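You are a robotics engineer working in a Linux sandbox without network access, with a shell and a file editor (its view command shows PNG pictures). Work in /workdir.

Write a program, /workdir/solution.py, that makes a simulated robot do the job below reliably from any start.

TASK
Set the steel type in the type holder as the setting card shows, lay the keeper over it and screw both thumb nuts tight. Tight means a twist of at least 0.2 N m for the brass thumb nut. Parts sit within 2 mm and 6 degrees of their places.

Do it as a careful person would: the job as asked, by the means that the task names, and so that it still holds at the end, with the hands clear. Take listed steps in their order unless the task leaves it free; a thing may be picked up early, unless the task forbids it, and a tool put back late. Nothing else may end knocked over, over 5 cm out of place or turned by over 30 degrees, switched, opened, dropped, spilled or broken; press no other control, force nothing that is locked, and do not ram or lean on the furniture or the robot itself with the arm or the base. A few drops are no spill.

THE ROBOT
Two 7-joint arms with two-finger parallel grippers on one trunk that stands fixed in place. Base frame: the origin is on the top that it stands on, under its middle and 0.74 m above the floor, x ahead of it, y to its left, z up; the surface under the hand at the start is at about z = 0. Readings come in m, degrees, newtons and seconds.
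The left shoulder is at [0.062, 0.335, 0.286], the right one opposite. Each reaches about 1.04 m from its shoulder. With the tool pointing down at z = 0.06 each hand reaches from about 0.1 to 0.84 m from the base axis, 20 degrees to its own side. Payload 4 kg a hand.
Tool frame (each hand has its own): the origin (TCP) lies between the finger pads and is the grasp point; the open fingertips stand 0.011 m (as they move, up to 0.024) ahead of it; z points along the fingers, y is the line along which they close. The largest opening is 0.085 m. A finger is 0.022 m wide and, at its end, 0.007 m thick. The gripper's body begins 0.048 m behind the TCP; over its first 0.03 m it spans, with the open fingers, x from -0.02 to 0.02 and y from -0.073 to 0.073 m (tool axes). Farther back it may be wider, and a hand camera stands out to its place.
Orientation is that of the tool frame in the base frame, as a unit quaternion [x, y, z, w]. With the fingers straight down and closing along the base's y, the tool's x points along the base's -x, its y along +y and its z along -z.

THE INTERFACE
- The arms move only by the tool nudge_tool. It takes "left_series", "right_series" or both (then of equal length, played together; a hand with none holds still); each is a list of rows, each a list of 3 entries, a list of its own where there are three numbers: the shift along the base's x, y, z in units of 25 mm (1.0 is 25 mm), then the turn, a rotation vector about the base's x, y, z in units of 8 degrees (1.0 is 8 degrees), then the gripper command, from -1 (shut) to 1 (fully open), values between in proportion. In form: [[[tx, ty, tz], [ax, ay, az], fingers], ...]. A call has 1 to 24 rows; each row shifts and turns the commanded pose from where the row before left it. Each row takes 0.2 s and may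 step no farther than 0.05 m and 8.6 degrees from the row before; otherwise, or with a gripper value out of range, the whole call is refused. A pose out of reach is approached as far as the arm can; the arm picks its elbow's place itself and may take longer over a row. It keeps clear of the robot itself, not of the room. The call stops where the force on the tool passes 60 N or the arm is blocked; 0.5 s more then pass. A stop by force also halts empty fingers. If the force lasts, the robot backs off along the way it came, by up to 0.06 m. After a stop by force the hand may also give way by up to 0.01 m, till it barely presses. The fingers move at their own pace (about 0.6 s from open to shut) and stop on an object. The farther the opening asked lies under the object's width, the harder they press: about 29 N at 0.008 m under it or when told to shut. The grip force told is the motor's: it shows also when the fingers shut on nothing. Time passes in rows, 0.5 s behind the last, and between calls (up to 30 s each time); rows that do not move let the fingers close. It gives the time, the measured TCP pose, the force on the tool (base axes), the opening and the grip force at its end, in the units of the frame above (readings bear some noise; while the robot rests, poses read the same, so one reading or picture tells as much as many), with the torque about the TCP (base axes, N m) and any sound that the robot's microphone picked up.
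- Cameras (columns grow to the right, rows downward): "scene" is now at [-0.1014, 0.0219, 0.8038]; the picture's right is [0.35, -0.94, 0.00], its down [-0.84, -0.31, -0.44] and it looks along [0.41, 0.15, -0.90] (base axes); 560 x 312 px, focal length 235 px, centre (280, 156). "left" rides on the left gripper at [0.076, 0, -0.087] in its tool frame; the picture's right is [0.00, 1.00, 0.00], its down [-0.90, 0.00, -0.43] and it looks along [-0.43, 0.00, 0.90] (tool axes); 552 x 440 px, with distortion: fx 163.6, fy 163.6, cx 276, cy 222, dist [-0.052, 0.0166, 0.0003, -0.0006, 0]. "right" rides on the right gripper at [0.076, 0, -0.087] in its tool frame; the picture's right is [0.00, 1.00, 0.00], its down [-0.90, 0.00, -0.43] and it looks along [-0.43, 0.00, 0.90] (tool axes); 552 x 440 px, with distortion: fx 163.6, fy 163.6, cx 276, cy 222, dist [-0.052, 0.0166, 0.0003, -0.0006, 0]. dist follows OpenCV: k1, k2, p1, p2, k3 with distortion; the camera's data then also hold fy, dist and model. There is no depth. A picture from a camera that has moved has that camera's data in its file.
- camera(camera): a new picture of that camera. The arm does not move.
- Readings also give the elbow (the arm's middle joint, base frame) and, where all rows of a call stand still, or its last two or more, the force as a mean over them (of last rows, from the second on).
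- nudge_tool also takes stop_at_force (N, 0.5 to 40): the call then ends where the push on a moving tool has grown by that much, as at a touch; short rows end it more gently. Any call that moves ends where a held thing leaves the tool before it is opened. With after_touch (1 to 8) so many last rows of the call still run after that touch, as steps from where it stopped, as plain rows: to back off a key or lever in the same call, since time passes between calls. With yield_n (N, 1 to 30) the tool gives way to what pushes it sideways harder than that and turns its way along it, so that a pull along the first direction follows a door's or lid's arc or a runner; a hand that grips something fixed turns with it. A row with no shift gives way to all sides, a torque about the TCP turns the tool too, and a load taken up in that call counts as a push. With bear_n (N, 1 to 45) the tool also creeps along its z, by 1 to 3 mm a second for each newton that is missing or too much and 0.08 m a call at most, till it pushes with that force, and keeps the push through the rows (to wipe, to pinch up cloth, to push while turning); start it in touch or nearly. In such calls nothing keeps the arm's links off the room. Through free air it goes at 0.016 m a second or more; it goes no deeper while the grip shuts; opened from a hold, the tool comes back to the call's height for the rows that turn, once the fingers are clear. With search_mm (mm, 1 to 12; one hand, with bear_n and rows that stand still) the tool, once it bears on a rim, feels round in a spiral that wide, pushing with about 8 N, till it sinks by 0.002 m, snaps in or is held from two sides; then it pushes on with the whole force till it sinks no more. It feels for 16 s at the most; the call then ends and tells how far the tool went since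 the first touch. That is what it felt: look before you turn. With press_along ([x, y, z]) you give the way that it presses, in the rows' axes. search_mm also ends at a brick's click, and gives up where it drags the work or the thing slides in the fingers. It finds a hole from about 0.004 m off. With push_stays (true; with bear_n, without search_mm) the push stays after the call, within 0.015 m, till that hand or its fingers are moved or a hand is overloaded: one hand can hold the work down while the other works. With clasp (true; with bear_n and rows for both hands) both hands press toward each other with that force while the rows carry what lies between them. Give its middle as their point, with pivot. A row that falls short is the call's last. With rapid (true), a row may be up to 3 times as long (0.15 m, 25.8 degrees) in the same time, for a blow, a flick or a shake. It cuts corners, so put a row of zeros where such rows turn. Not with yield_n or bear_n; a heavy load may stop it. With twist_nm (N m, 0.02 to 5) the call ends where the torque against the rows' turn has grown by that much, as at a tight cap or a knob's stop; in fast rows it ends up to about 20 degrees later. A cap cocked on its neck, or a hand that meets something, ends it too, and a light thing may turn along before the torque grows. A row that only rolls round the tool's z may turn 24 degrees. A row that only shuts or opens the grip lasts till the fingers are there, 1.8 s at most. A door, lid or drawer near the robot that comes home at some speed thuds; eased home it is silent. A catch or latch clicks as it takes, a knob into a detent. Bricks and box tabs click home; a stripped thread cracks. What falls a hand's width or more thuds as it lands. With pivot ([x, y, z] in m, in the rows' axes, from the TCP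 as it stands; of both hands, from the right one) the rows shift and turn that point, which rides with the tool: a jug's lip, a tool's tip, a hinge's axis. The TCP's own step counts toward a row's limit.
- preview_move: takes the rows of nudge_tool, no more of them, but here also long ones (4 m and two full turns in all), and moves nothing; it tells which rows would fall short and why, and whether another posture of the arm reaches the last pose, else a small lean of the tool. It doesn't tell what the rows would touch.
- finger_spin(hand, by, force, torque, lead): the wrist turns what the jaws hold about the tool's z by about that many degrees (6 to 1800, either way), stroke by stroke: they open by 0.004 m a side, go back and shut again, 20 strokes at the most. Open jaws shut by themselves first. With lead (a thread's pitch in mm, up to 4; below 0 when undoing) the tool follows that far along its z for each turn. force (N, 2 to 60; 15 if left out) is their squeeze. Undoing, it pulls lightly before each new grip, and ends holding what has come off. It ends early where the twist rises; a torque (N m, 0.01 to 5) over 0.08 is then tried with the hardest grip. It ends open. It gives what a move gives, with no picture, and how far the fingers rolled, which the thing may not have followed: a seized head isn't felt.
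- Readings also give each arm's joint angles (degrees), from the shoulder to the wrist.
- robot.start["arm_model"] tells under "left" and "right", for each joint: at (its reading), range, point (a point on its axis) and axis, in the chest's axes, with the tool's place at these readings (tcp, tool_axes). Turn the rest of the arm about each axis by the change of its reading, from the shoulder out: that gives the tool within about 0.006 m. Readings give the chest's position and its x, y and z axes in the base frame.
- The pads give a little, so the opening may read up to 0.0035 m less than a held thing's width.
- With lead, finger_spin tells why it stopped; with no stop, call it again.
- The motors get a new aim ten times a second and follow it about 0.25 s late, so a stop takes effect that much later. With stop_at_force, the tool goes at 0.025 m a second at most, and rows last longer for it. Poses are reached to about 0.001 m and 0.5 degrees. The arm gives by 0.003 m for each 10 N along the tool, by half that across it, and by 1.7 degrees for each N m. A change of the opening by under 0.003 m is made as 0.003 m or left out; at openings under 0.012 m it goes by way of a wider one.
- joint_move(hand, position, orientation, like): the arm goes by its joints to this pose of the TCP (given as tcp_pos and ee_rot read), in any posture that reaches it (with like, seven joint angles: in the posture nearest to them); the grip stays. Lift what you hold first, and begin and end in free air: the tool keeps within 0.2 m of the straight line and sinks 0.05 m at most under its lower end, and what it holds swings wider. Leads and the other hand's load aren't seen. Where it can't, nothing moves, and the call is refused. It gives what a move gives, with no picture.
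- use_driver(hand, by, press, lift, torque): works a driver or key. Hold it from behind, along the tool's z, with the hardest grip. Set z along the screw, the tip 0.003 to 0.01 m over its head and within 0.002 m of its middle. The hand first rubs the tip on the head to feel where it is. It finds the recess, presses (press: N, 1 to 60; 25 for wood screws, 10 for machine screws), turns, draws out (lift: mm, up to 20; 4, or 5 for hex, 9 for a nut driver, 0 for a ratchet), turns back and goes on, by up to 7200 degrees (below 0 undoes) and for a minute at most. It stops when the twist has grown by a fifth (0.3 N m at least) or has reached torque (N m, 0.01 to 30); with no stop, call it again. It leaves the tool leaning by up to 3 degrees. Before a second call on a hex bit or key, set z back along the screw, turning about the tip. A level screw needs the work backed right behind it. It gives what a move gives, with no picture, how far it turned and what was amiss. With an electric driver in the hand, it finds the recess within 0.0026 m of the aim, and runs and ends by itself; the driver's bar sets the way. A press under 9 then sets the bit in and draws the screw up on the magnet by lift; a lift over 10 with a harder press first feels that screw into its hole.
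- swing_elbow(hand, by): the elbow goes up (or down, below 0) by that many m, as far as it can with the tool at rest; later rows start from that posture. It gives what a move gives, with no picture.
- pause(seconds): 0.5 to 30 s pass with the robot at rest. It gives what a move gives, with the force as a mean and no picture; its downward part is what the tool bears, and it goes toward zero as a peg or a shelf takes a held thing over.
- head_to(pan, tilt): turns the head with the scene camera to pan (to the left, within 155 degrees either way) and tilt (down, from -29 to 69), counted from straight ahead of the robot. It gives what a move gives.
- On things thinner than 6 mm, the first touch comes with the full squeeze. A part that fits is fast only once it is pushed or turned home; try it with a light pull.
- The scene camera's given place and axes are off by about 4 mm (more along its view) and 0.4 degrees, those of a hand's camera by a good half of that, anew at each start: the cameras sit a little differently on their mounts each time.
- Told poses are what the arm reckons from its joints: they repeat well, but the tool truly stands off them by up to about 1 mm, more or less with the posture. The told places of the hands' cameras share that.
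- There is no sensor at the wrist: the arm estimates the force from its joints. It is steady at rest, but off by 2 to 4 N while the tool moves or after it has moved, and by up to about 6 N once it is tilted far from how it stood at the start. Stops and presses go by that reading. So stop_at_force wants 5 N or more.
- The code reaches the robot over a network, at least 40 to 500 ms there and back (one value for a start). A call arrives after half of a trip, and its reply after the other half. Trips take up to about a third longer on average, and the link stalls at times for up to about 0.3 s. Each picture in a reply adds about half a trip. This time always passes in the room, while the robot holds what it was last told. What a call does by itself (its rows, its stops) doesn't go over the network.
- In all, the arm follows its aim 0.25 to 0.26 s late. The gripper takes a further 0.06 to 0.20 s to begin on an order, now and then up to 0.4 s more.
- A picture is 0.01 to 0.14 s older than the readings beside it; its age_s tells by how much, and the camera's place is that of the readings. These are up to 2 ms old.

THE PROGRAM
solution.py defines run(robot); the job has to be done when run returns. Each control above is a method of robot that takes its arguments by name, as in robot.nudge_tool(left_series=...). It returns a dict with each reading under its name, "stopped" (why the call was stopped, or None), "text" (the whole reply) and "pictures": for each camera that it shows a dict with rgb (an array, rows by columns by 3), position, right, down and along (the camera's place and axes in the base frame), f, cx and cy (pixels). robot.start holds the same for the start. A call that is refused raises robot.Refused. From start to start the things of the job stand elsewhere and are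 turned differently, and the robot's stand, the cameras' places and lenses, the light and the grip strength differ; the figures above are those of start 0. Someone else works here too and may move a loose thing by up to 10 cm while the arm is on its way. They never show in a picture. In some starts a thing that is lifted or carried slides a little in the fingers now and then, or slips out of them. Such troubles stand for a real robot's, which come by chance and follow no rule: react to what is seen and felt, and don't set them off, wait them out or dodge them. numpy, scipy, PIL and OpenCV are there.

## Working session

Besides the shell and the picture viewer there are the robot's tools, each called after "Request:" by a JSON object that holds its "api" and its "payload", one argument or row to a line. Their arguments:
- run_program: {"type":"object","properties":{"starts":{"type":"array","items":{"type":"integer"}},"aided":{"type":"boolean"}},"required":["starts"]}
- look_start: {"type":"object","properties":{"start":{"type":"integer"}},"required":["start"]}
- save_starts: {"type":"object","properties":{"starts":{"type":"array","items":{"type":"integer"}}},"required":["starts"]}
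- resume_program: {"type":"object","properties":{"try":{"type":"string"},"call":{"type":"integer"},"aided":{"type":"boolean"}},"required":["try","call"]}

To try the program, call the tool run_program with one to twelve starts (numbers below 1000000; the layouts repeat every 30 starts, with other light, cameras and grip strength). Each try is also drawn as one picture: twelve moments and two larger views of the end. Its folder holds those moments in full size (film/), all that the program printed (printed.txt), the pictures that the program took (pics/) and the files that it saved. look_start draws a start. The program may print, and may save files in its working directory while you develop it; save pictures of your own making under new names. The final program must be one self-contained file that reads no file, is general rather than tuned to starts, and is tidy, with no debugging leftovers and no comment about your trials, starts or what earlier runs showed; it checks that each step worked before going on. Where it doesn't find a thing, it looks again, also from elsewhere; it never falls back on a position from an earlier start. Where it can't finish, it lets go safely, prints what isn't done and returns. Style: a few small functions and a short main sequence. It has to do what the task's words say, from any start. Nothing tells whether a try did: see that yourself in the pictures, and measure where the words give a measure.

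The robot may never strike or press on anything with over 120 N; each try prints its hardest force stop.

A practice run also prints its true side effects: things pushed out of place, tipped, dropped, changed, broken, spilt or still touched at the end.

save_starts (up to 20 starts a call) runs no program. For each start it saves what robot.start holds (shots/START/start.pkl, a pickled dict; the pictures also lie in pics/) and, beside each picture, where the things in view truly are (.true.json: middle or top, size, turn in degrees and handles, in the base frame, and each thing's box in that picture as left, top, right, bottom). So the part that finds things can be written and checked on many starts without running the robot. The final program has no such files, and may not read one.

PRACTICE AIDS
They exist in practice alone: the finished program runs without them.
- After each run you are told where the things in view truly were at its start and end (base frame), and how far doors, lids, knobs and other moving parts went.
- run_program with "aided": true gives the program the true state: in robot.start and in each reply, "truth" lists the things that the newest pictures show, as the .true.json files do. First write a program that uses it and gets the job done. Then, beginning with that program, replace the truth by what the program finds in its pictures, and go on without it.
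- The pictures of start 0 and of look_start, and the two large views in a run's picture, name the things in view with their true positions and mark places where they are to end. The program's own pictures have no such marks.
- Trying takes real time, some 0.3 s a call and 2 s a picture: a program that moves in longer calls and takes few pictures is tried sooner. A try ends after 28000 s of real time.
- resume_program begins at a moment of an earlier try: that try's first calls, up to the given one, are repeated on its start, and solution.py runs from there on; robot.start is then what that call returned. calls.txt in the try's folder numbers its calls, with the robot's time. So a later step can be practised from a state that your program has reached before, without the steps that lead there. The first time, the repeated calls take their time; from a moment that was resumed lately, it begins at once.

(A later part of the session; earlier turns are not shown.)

View /workdir/runs/071_start429/film.png

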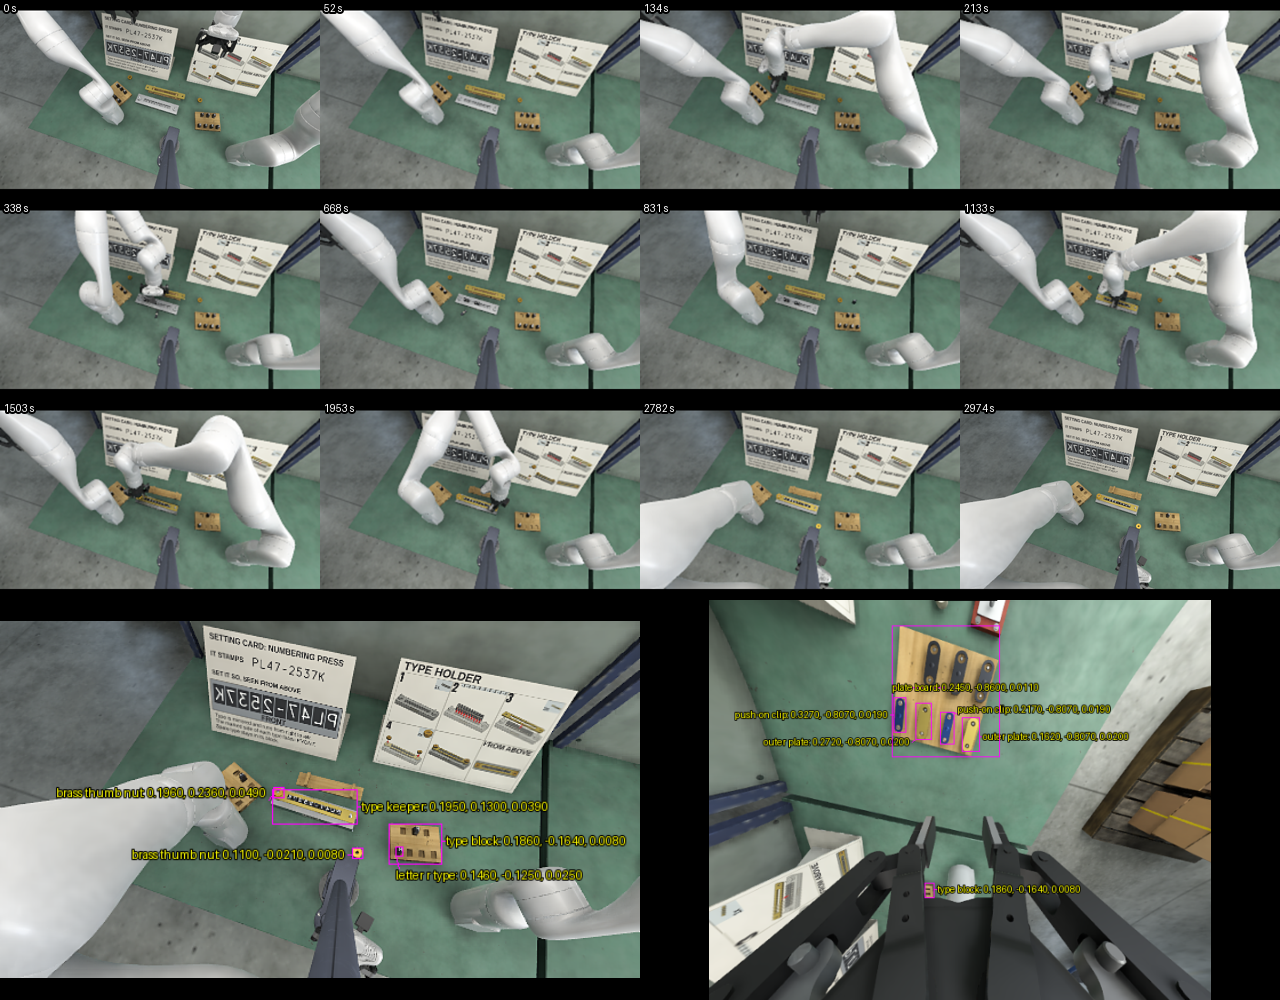

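```bash
cd /workdir && ls && wc -l src/*.py solution.py && cmp solution.py tmp/final_d.py && echo same
```

```text
both.sh
build.sh
build_truth.sh
dev.py
ed.py
kin.py
layouts.pkl
lib0.py
off.py
pics
py
runs
shots
shots.py
solution.py
src
src_v1
src_v10
src_v11
src_v2
src_v3
src_v4
src_v5
src_v6
src_v7
src_v8
src_v9
start0
t1.py
t2.py
t3.py
t4.py
t5.py
tmp
tools.py
   211 src/bench.py
   166 src/camera.py
    64 src/collect.py
   116 src/devlog.py
    46 src/drops.py
    98 src/glyphs.py
   341 src/handling.py
   199 src/job.py
    11 src/look1.py
   427 src/motion.py
     4 src/nuttest.py
    23 src/probe.py
    21 src/res313.py
   221 src/rescue.py
     7 src/routelog.py
     9 src/test1.py
   125 src/things.py
   110 src/truth1.py
   193 src/truth2.py
  1788 solution.py
  4180 total
same
```

```bash
cd /workdir && cat src/job.py
```

```text
# ---------------------------------------------------------------- the job

SNUG, TIGHT, OVERTIGHT = 0.11, 0.25, 0.5      # N m
LIGHT_GRIP, HARD_GRIP = 15, 60                # N
THREAD_PITCH, THREAD_LENGTH = 0.00125, 0.0075
NUT_SEATED = KEEPER_SEATED + KEEPER.size[2]
SEATED_PINCH = NUT_SEATED + 0.007 + tip_ahead(NUT.size[0])


def pocket(bench, index):
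    return moved(bench.holder.where, POCKETS[index])


def is_set(bench, index):
    miss = inv(pocket(bench, index)) @ bench.line[index].where
    return norm(miss[:3, 3]) < 0.005 and min(miss[0, 0], miss[2, 2]) > 0.95


def check_type(bench, view, index):
    piece = bench.line[index]
    if find_glyph(view, piece.glyph, pocket(bench, index), 0.003)[0] < SAME_GLYPH:
        bench.take_up(piece)
        raise Trouble("a piece of type does not stand in its pocket")


def set_line(bench):
    """Set the type that the card shows, first all that the working arm can take, and check the line."""
    def needs_other_arm(index):
        piece = bench.line[index]
        ways = options(bench, piece, [pocket(bench, index)], grips(piece, SEAT_LEANS[TYPE]))
        return not ways or ways[0].arm is not bench.busy

    missing = [index for index in range(len(POCKETS)) if not is_set(bench, index)]
    for index in sorted(missing, key=lambda index: (bench.line[index] is not bench.in_work, needs_other_arm(index))):
        arm = fetch(bench, bench.line[index], [pocket(bench, index)], bench.holder)
        let_go(arm)
        check_type(bench, arm.look(), index)
    view = locate(bench, bench.holder)
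    for index in range(len(POCKETS)):
        check_type(bench, view, index)


def seats_on_holder(bench, place, step):
    return [moved(bench.holder.where, [*place, 0, 0, turn]) for turn in range(0, 360, step)]


def keeper_is_seated(bench):
    """Whether the keeper lies level on the studs' bosses, by what is known of it."""
    miss = inv(bench.holder.where) @ moved(bench.keeper.where, -KEEPER_SEATED * UP)
    return np.all(abs(miss[:3, 3]) < 0.003) and min(abs(miss[0, 0]), miss[2, 2]) > np.cos(np.radians(1.5))


def lay_keeper(bench):
    keeper, holder = bench.keeper, bench.holder
    if bench.in_work is not keeper:
        bench.take_up(keeper)
        locate(bench, keeper)
    if not keeper_is_seated(bench):
        let_go(fetch(bench, keeper, seats_on_holder(bench, KEEPER_SEATED * UP, 180), holder))
    laid = keeper.where
    for view in bench.views(np.r_[holder.corners(0.01), keeper.corners()]):
        holder.where = align([view], HOLDER.edge, HOLDER.outline, holder.where, FLAT_SPREAD)[0]
        keeper.where, fit = align([view], KEEPER.edge, KEEPER.outline, laid, [0.003, 0.003, 0.004, 0, 2, 1])
        if fit > KEEPER.fit and keeper_is_seated(bench):
            return
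    raise Trouble("the keeper does not lie flat over the type")


def spin_nut(arm, by, twist, force=LIGHT_GRIP):
    """Turn the nut stroke by stroke; returns how far, and whether this twist ended that.

    The hand follows the thread, but no deeper than to its pinch of a seated nut, which clears the type.
    """
    lead = np.clip((arm.tool[2, 3] - SEATED_PINCH) * 360 / by, 1e-5, THREAD_PITCH) if by > 0 else -THREAD_PITCH
    arm.reply = arm.robot.finger_spin(hand=arm.side, by=by, force=force, torque=twist, lead=1000 * float(lead))
    arm.aim, arm.opening = arm.tool, arm.width if arm.width > NUT.size[0] + 0.005 else 0.0
    if arm.width < NUT.size[0] / 2:
        raise Trouble("a thumb nut is no longer between the fingers")
    return float(arm.reply["fingers rolled"]), bool(arm.reply["stopped"])


def resists(arm, twist):
    """Whether the nut stops two strokes in a row with this twist."""
    return all(spin_nut(arm, 30, twist)[1] for _ in range(2))


def run_down(arm, to_go):
    """Spin the nut in the fingers so far down its stud; returns whether it has come to rest there."""
    arm.part = None
    while to_go > -0.006:
        turned_by, stopped = spin_nut(arm, 1080, TIGHT if to_go > 0.004 else SNUG)
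        to_go -= max(turned_by, 90) / 360 * THREAD_PITCH
        if stopped and to_go > 0.004:
            return False
        if stopped and resists(arm, SNUG):
            return True
    return False


def wring(arm):
    """Draw the seated nut as tight as the hardest grip can; returns whether it is fast.

    The pads slip long before the thread is at risk, and each slipping stroke takes the nut a little further.
    """
    for _ in range(8):
        spin_nut(arm, 360, OVERTIGHT, HARD_GRIP)
        arm.go(np.r_[arm.pose[:2], SEATED_PINCH, arm.pose[3], 0.0])
    if resists(arm, TIGHT):
        return True
    print(f"A thumb nut is drawn as tight as the fingers can, but the twist reading does not confirm {TIGHT} N m.")
    return resists(arm, SNUG)


def take_off(arm, nut):
    """Undo the nut till it is free in the fingers."""
    for _ in range(9):
        spin_nut(arm, -1800, OVERTIGHT, HARD_GRIP)
        if not arm.opening:
            arm.part = nut
            return
    raise DeadEnd("a thumb nut can be neither tightened nor undone")


def start_nut(bench, nut, stud):
    """Set a nut on its stud, or take hold of it where it already sits; returns the arm and the way left."""
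    miss = place_points(inv(bench.holder.where), nut.place) - stud
    if not (nut.upright and norm(miss[:2]) < 0.004 and -0.015 < miss[2] < -0.0015):
        return fetch(bench, nut, seats_on_holder(bench, stud, 20), bench.keeper), THREAD_LENGTH
    way = approach(bench, options(bench, nut, [nut.where], grips(nut, [0])))
    if not way:
        raise Trouble("the thumb nut on its stud cannot be reached")
    grasp(nut, way)
    return way.arm, way.arm.load_height - NUT_SEATED


def screw_nuts(bench):
    def cost(pairs):
        ways = [options(bench, nut, seats_on_holder(bench, stud, 20), grips(nut, [0])) for nut, stud in pairs]
        return sum(found[0].cost if found else 1000 for found in ways)

    if bench.to_screw is None:
        bench.to_screw = min(list(zip(bench.nuts, STUDS)), list(zip(bench.nuts[::-1], STUDS)), key=cost)
    while bench.to_screw:
        nut, stud = bench.to_screw[0]
        if bench.in_work is not nut:
            bench.take_up(nut)
            locate(bench, nut)
        arm, to_go = start_nut(bench, nut, stud)
        nut.where = moved(bench.holder.where, [*stud[:2], NUT_SEATED])
        if not (run_down(arm, to_go) and wring(arm)):
            take_off(arm, nut)
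            raise Trouble("a thumb nut does not come tight")
        bench.in_work, bench.to_screw = None, bench.to_screw[1:]
        arm.rise_to(TRAVEL_HEIGHT)


def persist(bench, step):
    """Do a step; after a mishap clear the hand, look for the part in work and take the step up again."""
    bench.in_work = None
    for attempt in range(20):
        try:
            if attempt:
                clear_hand(bench)
            if bench.in_work:
                look_for(bench, bench.in_work)
            return step(bench)
        except Trouble as trouble:
            reason = str(trouble)
    raise DeadEnd(reason)


def withdraw(bench):
    """Put down what is still held, if need be right under the hand, and take the hand away."""
    arm = bench.busy
    try:
        with suppress(Trouble, DeadEnd):
            clear_hand(bench)
        if arm and arm.part:
            arm.feel_down(0.0, 5.0)
            let_go(arm)
        if arm:
            arm.park()
    except (Trouble, DeadEnd, bench.robot.Refused) as trouble:
        print(f"The hand could not be withdrawn: {trouble}.")


def run(robot):
    bench = Bench(robot)
    steps = [(survey, "finding the parts"), (choose_type, "reading the card"), (set_line, "setting the type"),
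             (lay_keeper, "laying the keeper"), (screw_nuts, "screwing the thumb nuts tight")]
    try:
        while steps:
            persist(bench, steps[0][0])
            steps.pop(0)
    except (DeadEnd, robot.Refused) as trouble:
        print(f"Stopped: {trouble}. Not done: {', '.join(name for _, name in steps)}.")
    withdraw(bench)
```

```bash
cd /workdir && cat src/motion.py
```

```text
"""Set steel type in its holder as the setting card shows, lay the keeper and screw both thumb nuts tight.

The hand cameras find the things, read the card and measure each part in the fingers before it is
lowered. Every step is checked; a part that was moved or has fallen is looked for and taken again.
The main sequence is run(), at the end.
"""
from collections import namedtuple
from contextlib import suppress

import cv2
import numpy as np
from scipy.ndimage import gaussian_filter, gaussian_filter1d, map_coordinates
from scipy.optimize import least_squares, linear_sum_assignment
from scipy.spatial import cKDTree
from scipy.spatial.transform import Rotation


class Trouble(Exception):
    """A step did not work, but may if it is tried again."""


class DeadEnd(Exception):
    """The job cannot be finished."""


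# ---------------------------------------------------------------- geometry
# Lengths are metres and angles degrees. A frame is a 4 x 4 matrix. A hand pose is
# (x, y, z, yaw, lean); a positive lean tips the fingers toward the hand camera's side.

UP, FLAT = np.array([0.0, 0.0, 1.0]), np.array([1.0, 1.0, 0.0])
inv, norm = np.linalg.inv, np.linalg.norm


def wrap(angle):
    return (angle + 180.0) % 360.0 - 180.0


def unit(v):
    return v / norm(v, axis=-1, keepdims=True)


def ramp(value, low, high):
    return np.clip((value - low) / (high - low), 0, 1)


def spin(yaw):
    return Rotation.from_euler("z", yaw, degrees=True).as_matrix()


def frame(place, axes=np.eye(3)):
    result = np.eye(4)
    result[:3, :3], result[:3, 3] = axes, place
    return result


def flat_frame(x, y, z=0.0, yaw=0.0):
    return frame([x, y, z], spin(yaw))


def moved(start, by):
    """The frame shifted and, with six numbers, turned (rotation vector) in its own axes."""
    turn = Rotation.from_rotvec(by[3:6] if len(by) > 3 else [0, 0, 0], degrees=True)
    return start @ frame(by[:3], turn.as_matrix())


def place_points(where, points):
    return np.asarray(points, float) @ where[:3, :3].T + where[:3, 3]


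def heading(where):
    return np.degrees(np.arctan2(where[1, 0], where[0, 0]))


def lattice(width, depth, cell):
    """Points on a plane, as rows from back to front and columns from left to right."""
    u = (np.arange(round(width / cell)) - (round(width / cell) - 1) / 2) * cell
    v = (np.arange(round(depth / cell)) - (round(depth / cell) - 1) / 2) * -cell
    return np.stack(np.broadcast_arrays(u[None], v[:, None], 0.0), -1)


def voxels(size, cell):
    """Points that fill a box round the origin, indexed by x, y and z."""
    counts = np.round(np.divide(size, cell))
    return np.stack(np.meshgrid(*[(np.arange(n) - (n - 1) / 2) * cell for n in counts], indexing="ij"), -1)


def tool_axes(pose):
    angles = np.asarray(pose, float)[..., 3:5] + [0.0, 180.0]
    return Rotation.from_euler("ZY", angles, degrees=True).as_matrix()


def tool_frame(pose):
    return frame(pose[:3], tool_axes(pose))


def hand_pose(tool):
    yaw, lean = np.arctan2(-tool[0, 1], tool[1, 1]), np.arctan2(tool[2, 0], -tool[2, 2])
    return np.r_[tool[:3, 3], np.degrees([yaw, lean])]


def shifted(pose, by):
    return pose + np.r_[by, 0.0, 0.0]


def raised(pose, by):
    return shifted(pose, by * UP)


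# ---------------------------------------------------------------- arms

WRIST = 0.3095                    # from the TCP back to the wrist joint
UPPER_ARM, FOREARM = 0.4208, 0.3143
REACH = (0.250, 0.722)            # usable distances from shoulder to wrist
FULL_OPENING = 0.085
TRAVEL_HEIGHT, CLUTTER_HEIGHT, OVER_BOARDS = 0.11, 0.041, 0.31
BACK_OF_BENCH = 0.61
PARKED_JOINTS = [-75, 15, 0, 88, 0, 77, 0]
COLUMNS = np.array([[0.06, 0.33, 0.054], [0.06, -0.33, 0.054], [-0.015, 0.0, 0.042]])   # x, y, radius
GAP = 0.018                       # how far a hand keeps from shoulders and boards, unless it has to work there
BERTH = 0.02                      # and how much farther from the boards when it only passes them
ROLL, BOARDS = 5, 8               # the places of these two among the arm's limits
BODY_BALLS = np.array(            # x, y, z and radius in the tool frame, the wrist last
    [[0, .038, -.05, .024], [0, -.038, -.05, .024], [.072, 0, -.1, .03]]
    + [[0, 0, -back, .045] for back in (.1, .15, .2, .25, WRIST)])
FINGER_BALL = np.array([[0, 0, 0, .022]])
KEEPER_BALLS = np.array([[x, 0, .016, .022] for x in (-.105, -.05, 0, .05, .105)])
CAMERA_PLACE = np.array([0.076, 0.0, -0.087])
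CAMERA_AXES = np.array([[0, -0.9, -0.43], [1, 0, 0], [0, -0.43, 0.9]])


def tip_ahead(opening):
    """How far the fingertips stand ahead of the TCP."""
    return 0.024 - 0.013 * ((opening + 0.012) / 0.097) ** 2


class Arm:
    def __init__(self, robot, side):
        self.robot, self.side = robot, side
        self.sign = 1 if side == "left" else -1
        self.shoulder = np.array([0.06, 0.33 * self.sign, 0.2857])
        self.reply = robot.start
        self.aim = self.tool
        self.opening = FULL_OPENING
        self.part = self.held = None      # the thing in the fingers, and its frame in the tool frame
        self.knocks = 0
        self.boards, self.clutter = cKDTree(np.zeros((0, 3))), cKDTree(np.zeros((0, 2)))
        self.lens = Lens()

    def read(self, name):
        return np.array(self.reply[f"{self.side}_{name}"], float)

    @property
    def tool(self):
        """The measured tool frame."""
        return frame(self.read("tcp_pos"), Rotation.from_quat(self.read("ee_rot")).as_matrix())

    @property
    def width(self):
        return float(self.read("width"))

    @property
    def roll(self):
        """The wrist's last joint, counted the way of the yaw."""
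        return -self.sign * self.read("joint angles")[6]

    @property
    def off_aim(self):
        miss = inv(self.aim) @ self.tool
        return norm(miss[:3, 3]) > 0.006 or Rotation.from_matrix(miss[:3, :3]).magnitude() > np.radians(6)

    @property
    def knocked(self):
        """Whether the last move ended hard against something."""
        return any(words in (self.reply["stopped"] or "") for words in ("passed its limit", "was blocked"))

    @property
    def pose(self):
        """The commanded hand pose."""
        return hand_pose(self.aim)

    @property
    def load_height(self):
        """The height of the held part's underside."""
        return Thing(self.part.shape, self.tool @ self.held).lowest

    @property
    def bent_back(self):
        """Whether the wrist has flipped over, which narrows its range."""
        return self.read("joint angles")[5] < 0

    # -- reach

    def to_polar(self, pose):
        """Bearing and distance of the wrist, height, the camera's turn from outward, lean."""
        out = pose[:2] - WRIST * tool_axes(pose)[:2, 2] - self.shoulder[:2]
        bearing = np.degrees(np.arctan2(out[1], out[0]))
        return np.array([bearing, np.hypot(*out), pose[2], wrap(pose[3] + 180 - bearing), pose[4]])

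    def from_polar(self, polar):
        bearing, radius, z, turn, lean = np.moveaxis(np.asarray(polar, float), -1, 0)
        pose = np.stack([radius * np.cos(np.radians(bearing)), radius * np.sin(np.radians(bearing)),
                         z, turn + bearing - 180, lean], -1)
        pose[..., :2] += self.shoulder[:2] + WRIST * tool_axes(pose)[..., :2, 2]
        return pose

    def posture(self, poses):
        """Slope of the upper arm, bend and roll of the wrist and the bend's downward part, with the elbow up."""
        axes = tool_axes(poses)
        span = poses[:, :3] - WRIST * axes[:, :, 2] - self.shoulder
        length = norm(span, axis=1, keepdims=True)
        along = (UPPER_ARM ** 2 - FOREARM ** 2 + length ** 2) / (2 * length)
        rise = unit(UP - unit(span) * unit(span)[:, 2:])
        elbow = unit(span) * along + rise * np.sqrt(np.maximum(UPPER_ARM ** 2 - along ** 2, 0))
        fore = np.einsum("ni,nij->nj", unit(span - elbow), axes)
        under_forearm = np.cross(unit(np.cross(UP, span)), unit(span - elbow))
        return np.degrees([np.arctan2(elbow[:, 2], np.sum(elbow[:, :2] * unit(span[:, :2]), axis=1)),
                           np.arccos(np.clip(fore[:, 2], -1, 1)), np.arctan2(fore[:, 1], fore[:, 0]),
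                           np.arcsin(np.clip(np.sum(axes[:, :, 2] * under_forearm, axis=1), -1, 1))])

    def room(self, poses, gap=GAP):
        """For each pose, the room to each of the arm's limits and obstacles; a degree counts as 1 mm."""
        poses = np.atleast_2d(poses)
        shape = np.r_[KEEPER_BALLS if self.part and self.part.shape is KEEPER else FINGER_BALL, BODY_BALLS]
        balls, radius = poses[:, None, :3] + np.einsum("nij,bj->nbi", tool_axes(poses), shape[:, :3]), shape[:, 3]
        span = balls[:, -1] - self.shoulder
        slope, bend, roll, dip = self.posture(poses)
        forearm = self.shoulder[:2] + np.linspace(0.3, 1, 8)[:, None, None] * span[:, :2]
        columns = norm(balls[:, :, None, :2] - COLUMNS[:, :2], axis=-1) - COLUMNS[:, 2]
        columns[:, -len(BODY_BALLS):, :2] -= gap
        boards = self.boards.query(balls, distance_upper_bound=0.15)[0]
        boards[:, :-len(BODY_BALLS)] += 2 * (GAP - gap)      # at work, the fingers may go right up to a board
        body, girth = balls[:, -len(BODY_BALLS):], BODY_BALLS[:, 3]
        clutter = np.hypot(self.clutter.query(body[..., :2], distance_upper_bound=0.08)[0],
                           np.maximum(body[..., 2] - CLUTTER_HEIGHT, 0))
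        return np.c_[norm(span, axis=1) - REACH[0], REACH[1] - norm(span, axis=1),
                     np.c_[81 - slope, dip - 6, 112 - bend, 158 - abs(roll)] / 1000,
                     np.min(np.minimum(clutter, body[..., 2] - 0.008) - girth, axis=1),
                     np.min(columns.min(2) - radius, axis=1), np.min(boards - radius, axis=1) - 0.012 - gap,
                     norm(forearm - COLUMNS[2, :2], axis=-1).min(0) - 0.085,
                     BACK_OF_BENCH - np.max(balls[..., 0] + radius, axis=1)]

    def margin(self, poses, gap=GAP):
        """The least room over the last but one axis of an array of poses."""
        poses = np.asarray(poses, float)
        return self.room(poses.reshape(-1, 5), gap).reshape(poses.shape[:-2] + (-1,)).min(-1)

    def route(self, start, goal, detour=0):
        """Poses from start to goal that swing round the shoulder and keep clear, or None.

        Ever wider ways are tried, from the given one on.
        """
        a, b = self.to_polar(start), self.to_polar(goal)
        if abs(a[3]) > 120 and np.array_equal(start, self.pose):
            a[3] += 360 * np.round((self.roll - a[3]) / 360)
        ends = np.array([start, goal])
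        at_ends = self.room(ends) - 0.002
        floor = np.minimum(0.0, at_ends.min(0))
        floor[ROLL] = -1.0 if abs(a[3]) > 150 else floor[ROLL]
        chance = np.random.default_rng(0)
        for attempt in range(detour, 400):
            stops = [a, b]
            if attempt:
                shift = chance.normal(size=5) * [12, 0.05, 0.08, 25, 8] * min(2.0, attempt / 40)
                shift[2] = abs(shift[2])
                stops[1:1] = a + (b - a) * np.sort(chance.random((2, 5 if attempt % 2 else 1)), axis=0) + shift
            poses = self.from_polar(np.vstack([
                np.linspace(p, q, 2 + int(np.max(abs(q - p) / [4, .03, .03, 7, 5])))[1:]
                for p, q in zip(stops, stops[1:])]))
            room = self.room(poses)
            berth = np.min(at_ends[:, BOARDS] + 0.15 * norm(poses[:, None, :3] - ends[:, :3], axis=-1), axis=1)
            if np.all(room >= floor) and np.all(room[:, BOARDS] >= np.minimum(berth, BERTH)):
                return poses
        return None

    def viewpoints(self, points, toward=UP, nearest=0.15, like=None, offsets=np.zeros((1, 3)), share=1.0):
        """Poses that show a share of these points from a direction: the handiest or the most alike first.

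        The camera stands on that line of sight through the points' middle, or at one of the offsets from it.
        """
        yaw, lean, distance, offset = (grid.ravel() for grid in np.meshgrid(
            np.arange(-180, 180, 15), np.arange(-45, 46, 7.5), nearest + np.arange(0, 0.25, 0.02), range(len(offsets))))
        poses = np.c_[np.zeros((len(yaw), 3)), yaw + (0 if like is None else like[3]), lean]
        axes = tool_axes(poses)
        eyes = np.mean(points, axis=0) + distance[:, None] * toward + offsets[offset]
        poses[:, :3] = eyes - axes @ CAMERA_PLACE
        camera = self.robot.start["pictures"][self.side]
        pixels = to_pixels(camera, *np.moveaxis((points - eyes[:, None]) @ axes @ CAMERA_AXES, -1, 0))
        central = norm(pixels - [camera["cx"], camera["cy"]], axis=-1) < 205
        shown = np.mean(in_picture(camera, pixels, 0.0) & central, axis=1)
        cost = 600 * distance + 200 * norm(offsets[offset], axis=1) + 90 * (1 - shown) + (
            0.4 * abs(lean) + 0.15 * abs(self.posture(poses)[2]) if like is None
            else 2.5 * abs(yaw) + 1.5 * abs(lean - like[4]))
        lowest = TRAVEL_HEIGHT if self.part else 0.085
        order = np.argsort(cost)
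        poses = poses[order[((shown >= share) & (poses[:, 2] > lowest))[order]]]
        return poses[self.room(poses).min(1) > 0.004] if len(poses) else poses

    # -- moves

    def rows(self, poses, step, turn=8.0):
        rows, last = [], self.aim
        grip = float(np.clip(2 * self.opening / FULL_OPENING - 1, -1, 1))
        for tool in map(tool_frame, np.atleast_2d(poses)):
            shift = tool[:3, 3] - last[:3, 3]
            twist = Rotation.from_matrix(tool[:3, :3] @ last[:3, :3].T).as_rotvec(degrees=True)
            n = 1 + int(max(norm(shift) / step, norm(twist) / turn) - 1e-6)
            rows += [[(shift / n / 0.025).tolist(), (twist / n / 8).tolist(), grip]] * n
            last = tool
        return rows

    def in_reach(self, poses):
        """Ask the robot whether it can follow these poses from where it is."""
        poses = poses[np.unique(np.linspace(0, len(poses) - 1, 24).round().astype(int))]
        try:
            reply = self.robot.preview_move(**{f"{self.side}_series": self.rows(poses, 10.0, 360.0)})
        except self.robot.Refused:
            return True
        return "fall short" not in reply["text"]

    def play(self, rows, **options):
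        """Run rows; returns False if the robot stopped early."""
        for first in range(0, len(rows), 24):
            batch = rows[first:first + 24]
            self.reply = self.robot.nudge_tool(**{f"{self.side}_series": batch}, **options)
            for shift, twist, _ in batch:
                turn = Rotation.from_rotvec(np.multiply(twist, 8), degrees=True).as_matrix()
                self.aim = frame(self.aim[:3, 3] + np.multiply(shift, 0.025), turn @ self.aim[:3, :3])
            stopped = self.reply["stopped"]
            if self.off_aim and not stopped:      # the arm may just be late
                self.reply = self.robot.pause(seconds=1.5)
            if stopped or self.off_aim:
                if options:
                    self.aim[2, 3] = self.tool[2, 3]
                else:
                    self.aim = self.tool
                if stopped and "left the tool" in stopped:
                    raise Trouble("a part slipped out of the fingers")
                self.knocks += self.knocked
                if self.knocked and self.knocks > 2:
                    raise DeadEnd(f"the {self.side} hand keeps running into something")
                return False
        return True

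    def go(self, poses, step=0.045):
        """Follow poses; where the arm falls short in free air, it goes on from the nearest of them."""
        poses = np.atleast_2d(poses)
        for _ in range(3):
            if self.play(self.rows(poses, step)):
                return
            if self.reply["stopped"] or norm(self.read("ft_force")) > 12:
                break
            poses = poses[np.argmin(norm(wrap(poses - self.pose) * [1, 1, 1, 0.005, 0.005], axis=1)):]
        if self.knocked:
            self.rise_to(OVER_BOARDS, 0.01)
        raise Trouble(f"the {self.side} arm does not get through")

    def try_travel(self, goal):
        """Go to a pose if the robot finds a whole way there open; returns whether it did."""
        self.rise_to(min(TRAVEL_HEIGHT, goal[2]))
        for detour in (0, 40, 80):
            way = self.route(self.pose, goal, detour)
            if way is not None and self.in_reach(way):
                self.go(way)
                return True
        return False

    def travel(self, goal):
        if not self.try_travel(goal):
            way = self.route(self.pose, goal)
            if way is None:
                raise Trouble(f"no clear way for the {self.side} hand")
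            self.go(way)

    def rise_to(self, z, step=0.02):
        """Lift the hand straight up or, where the arm cannot do that, slantwise to where it has more room."""
        if self.pose[2] > z - 0.001 or self.play(self.rows(raised(self.pose, z - self.pose[2]), step)):
            return
        top, free = raised(self.pose, z - self.pose[2]), self.pose[2] > 0.07
        tops = np.array([[shifted(top, free * aside[:3])] for far in (0.03, 0.05) for aside in circle(far, 0, 12)])
        tops = tops[np.argsort(-self.margin(tops))[:12]]
        self.play(self.rows(next(filter(self.in_reach, tops), top), step))
        if self.pose[2] < min(z, TRAVEL_HEIGHT) - 0.01:
            raise Trouble(f"the {self.side} hand cannot be lifted")

    def steer(self, point, goal, heights):
        """Lower a point that rides with the tool over a goal, correcting by the measured pose."""
        for step, height in enumerate(heights + heights[-1:] * 3):
            miss = goal - place_points(self.tool, point)
            if step >= len(heights) and norm(miss[:2]) < 0.0005:
                break
            self.go(shifted(self.pose, miss * ([0.5, 0.5, 1] if step else [0.8, 0.8, 1]) + height * UP), 0.008)

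    def feel_down(self, z, force=7.0):
        """Gently lower the held part till its underside is at a height, or it meets something."""
        for _ in range(3):
            before = self.load_height
            arrived = self.play(self.rows(raised(self.pose, z - before), 0.002), stop_at_force=force)
            if arrived or self.load_height < z + 0.001 or before - self.load_height < 0.001:
                break

    def feel_round(self):
        """Bear down lightly and feel in a spiral till the held part sinks."""
        self.play([[[0, 0, 0], [0, 0, 0], -1]] * 2, bear_n=8, search_mm=4, press_along=[0, 0, -1])
        self.aim = self.tool

    def set_opening(self, opening):
        self.opening = opening
        self.play(self.rows(self.pose, 1.0))
        return self.width

    def park(self):
        """Go to the side of the bench and put the wrist and the elbow in order there."""
        home = self.from_polar([75.0 * self.sign, 0.42, OVER_BOARDS, 0.0, 0.0])
        if self.bent_back:
            self.travel(self.from_polar([75.0 * self.sign, 0.42, 0.42, 0.0, 50.0]))
            with suppress(self.robot.Refused):
                self.reply = self.robot.joint_move(hand=self.side, position=home[:3].tolist(), like=PARKED_JOINTS,
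                                                   orientation=Rotation.from_matrix(tool_axes(home)).as_quat().tolist())
                self.aim = tool_frame(home)
        self.travel(home)
        if abs(self.read("joint angles")[2]) > 25:
            self.reply = self.robot.swing_elbow(hand=self.side, by=0.3)

    def look(self):
        self.reply = self.robot.pause(seconds=0.5)
        picture = self.robot.camera(camera=self.side)["pictures"][self.side]
        return View(picture, self.lens, self.tool, self.width)
```

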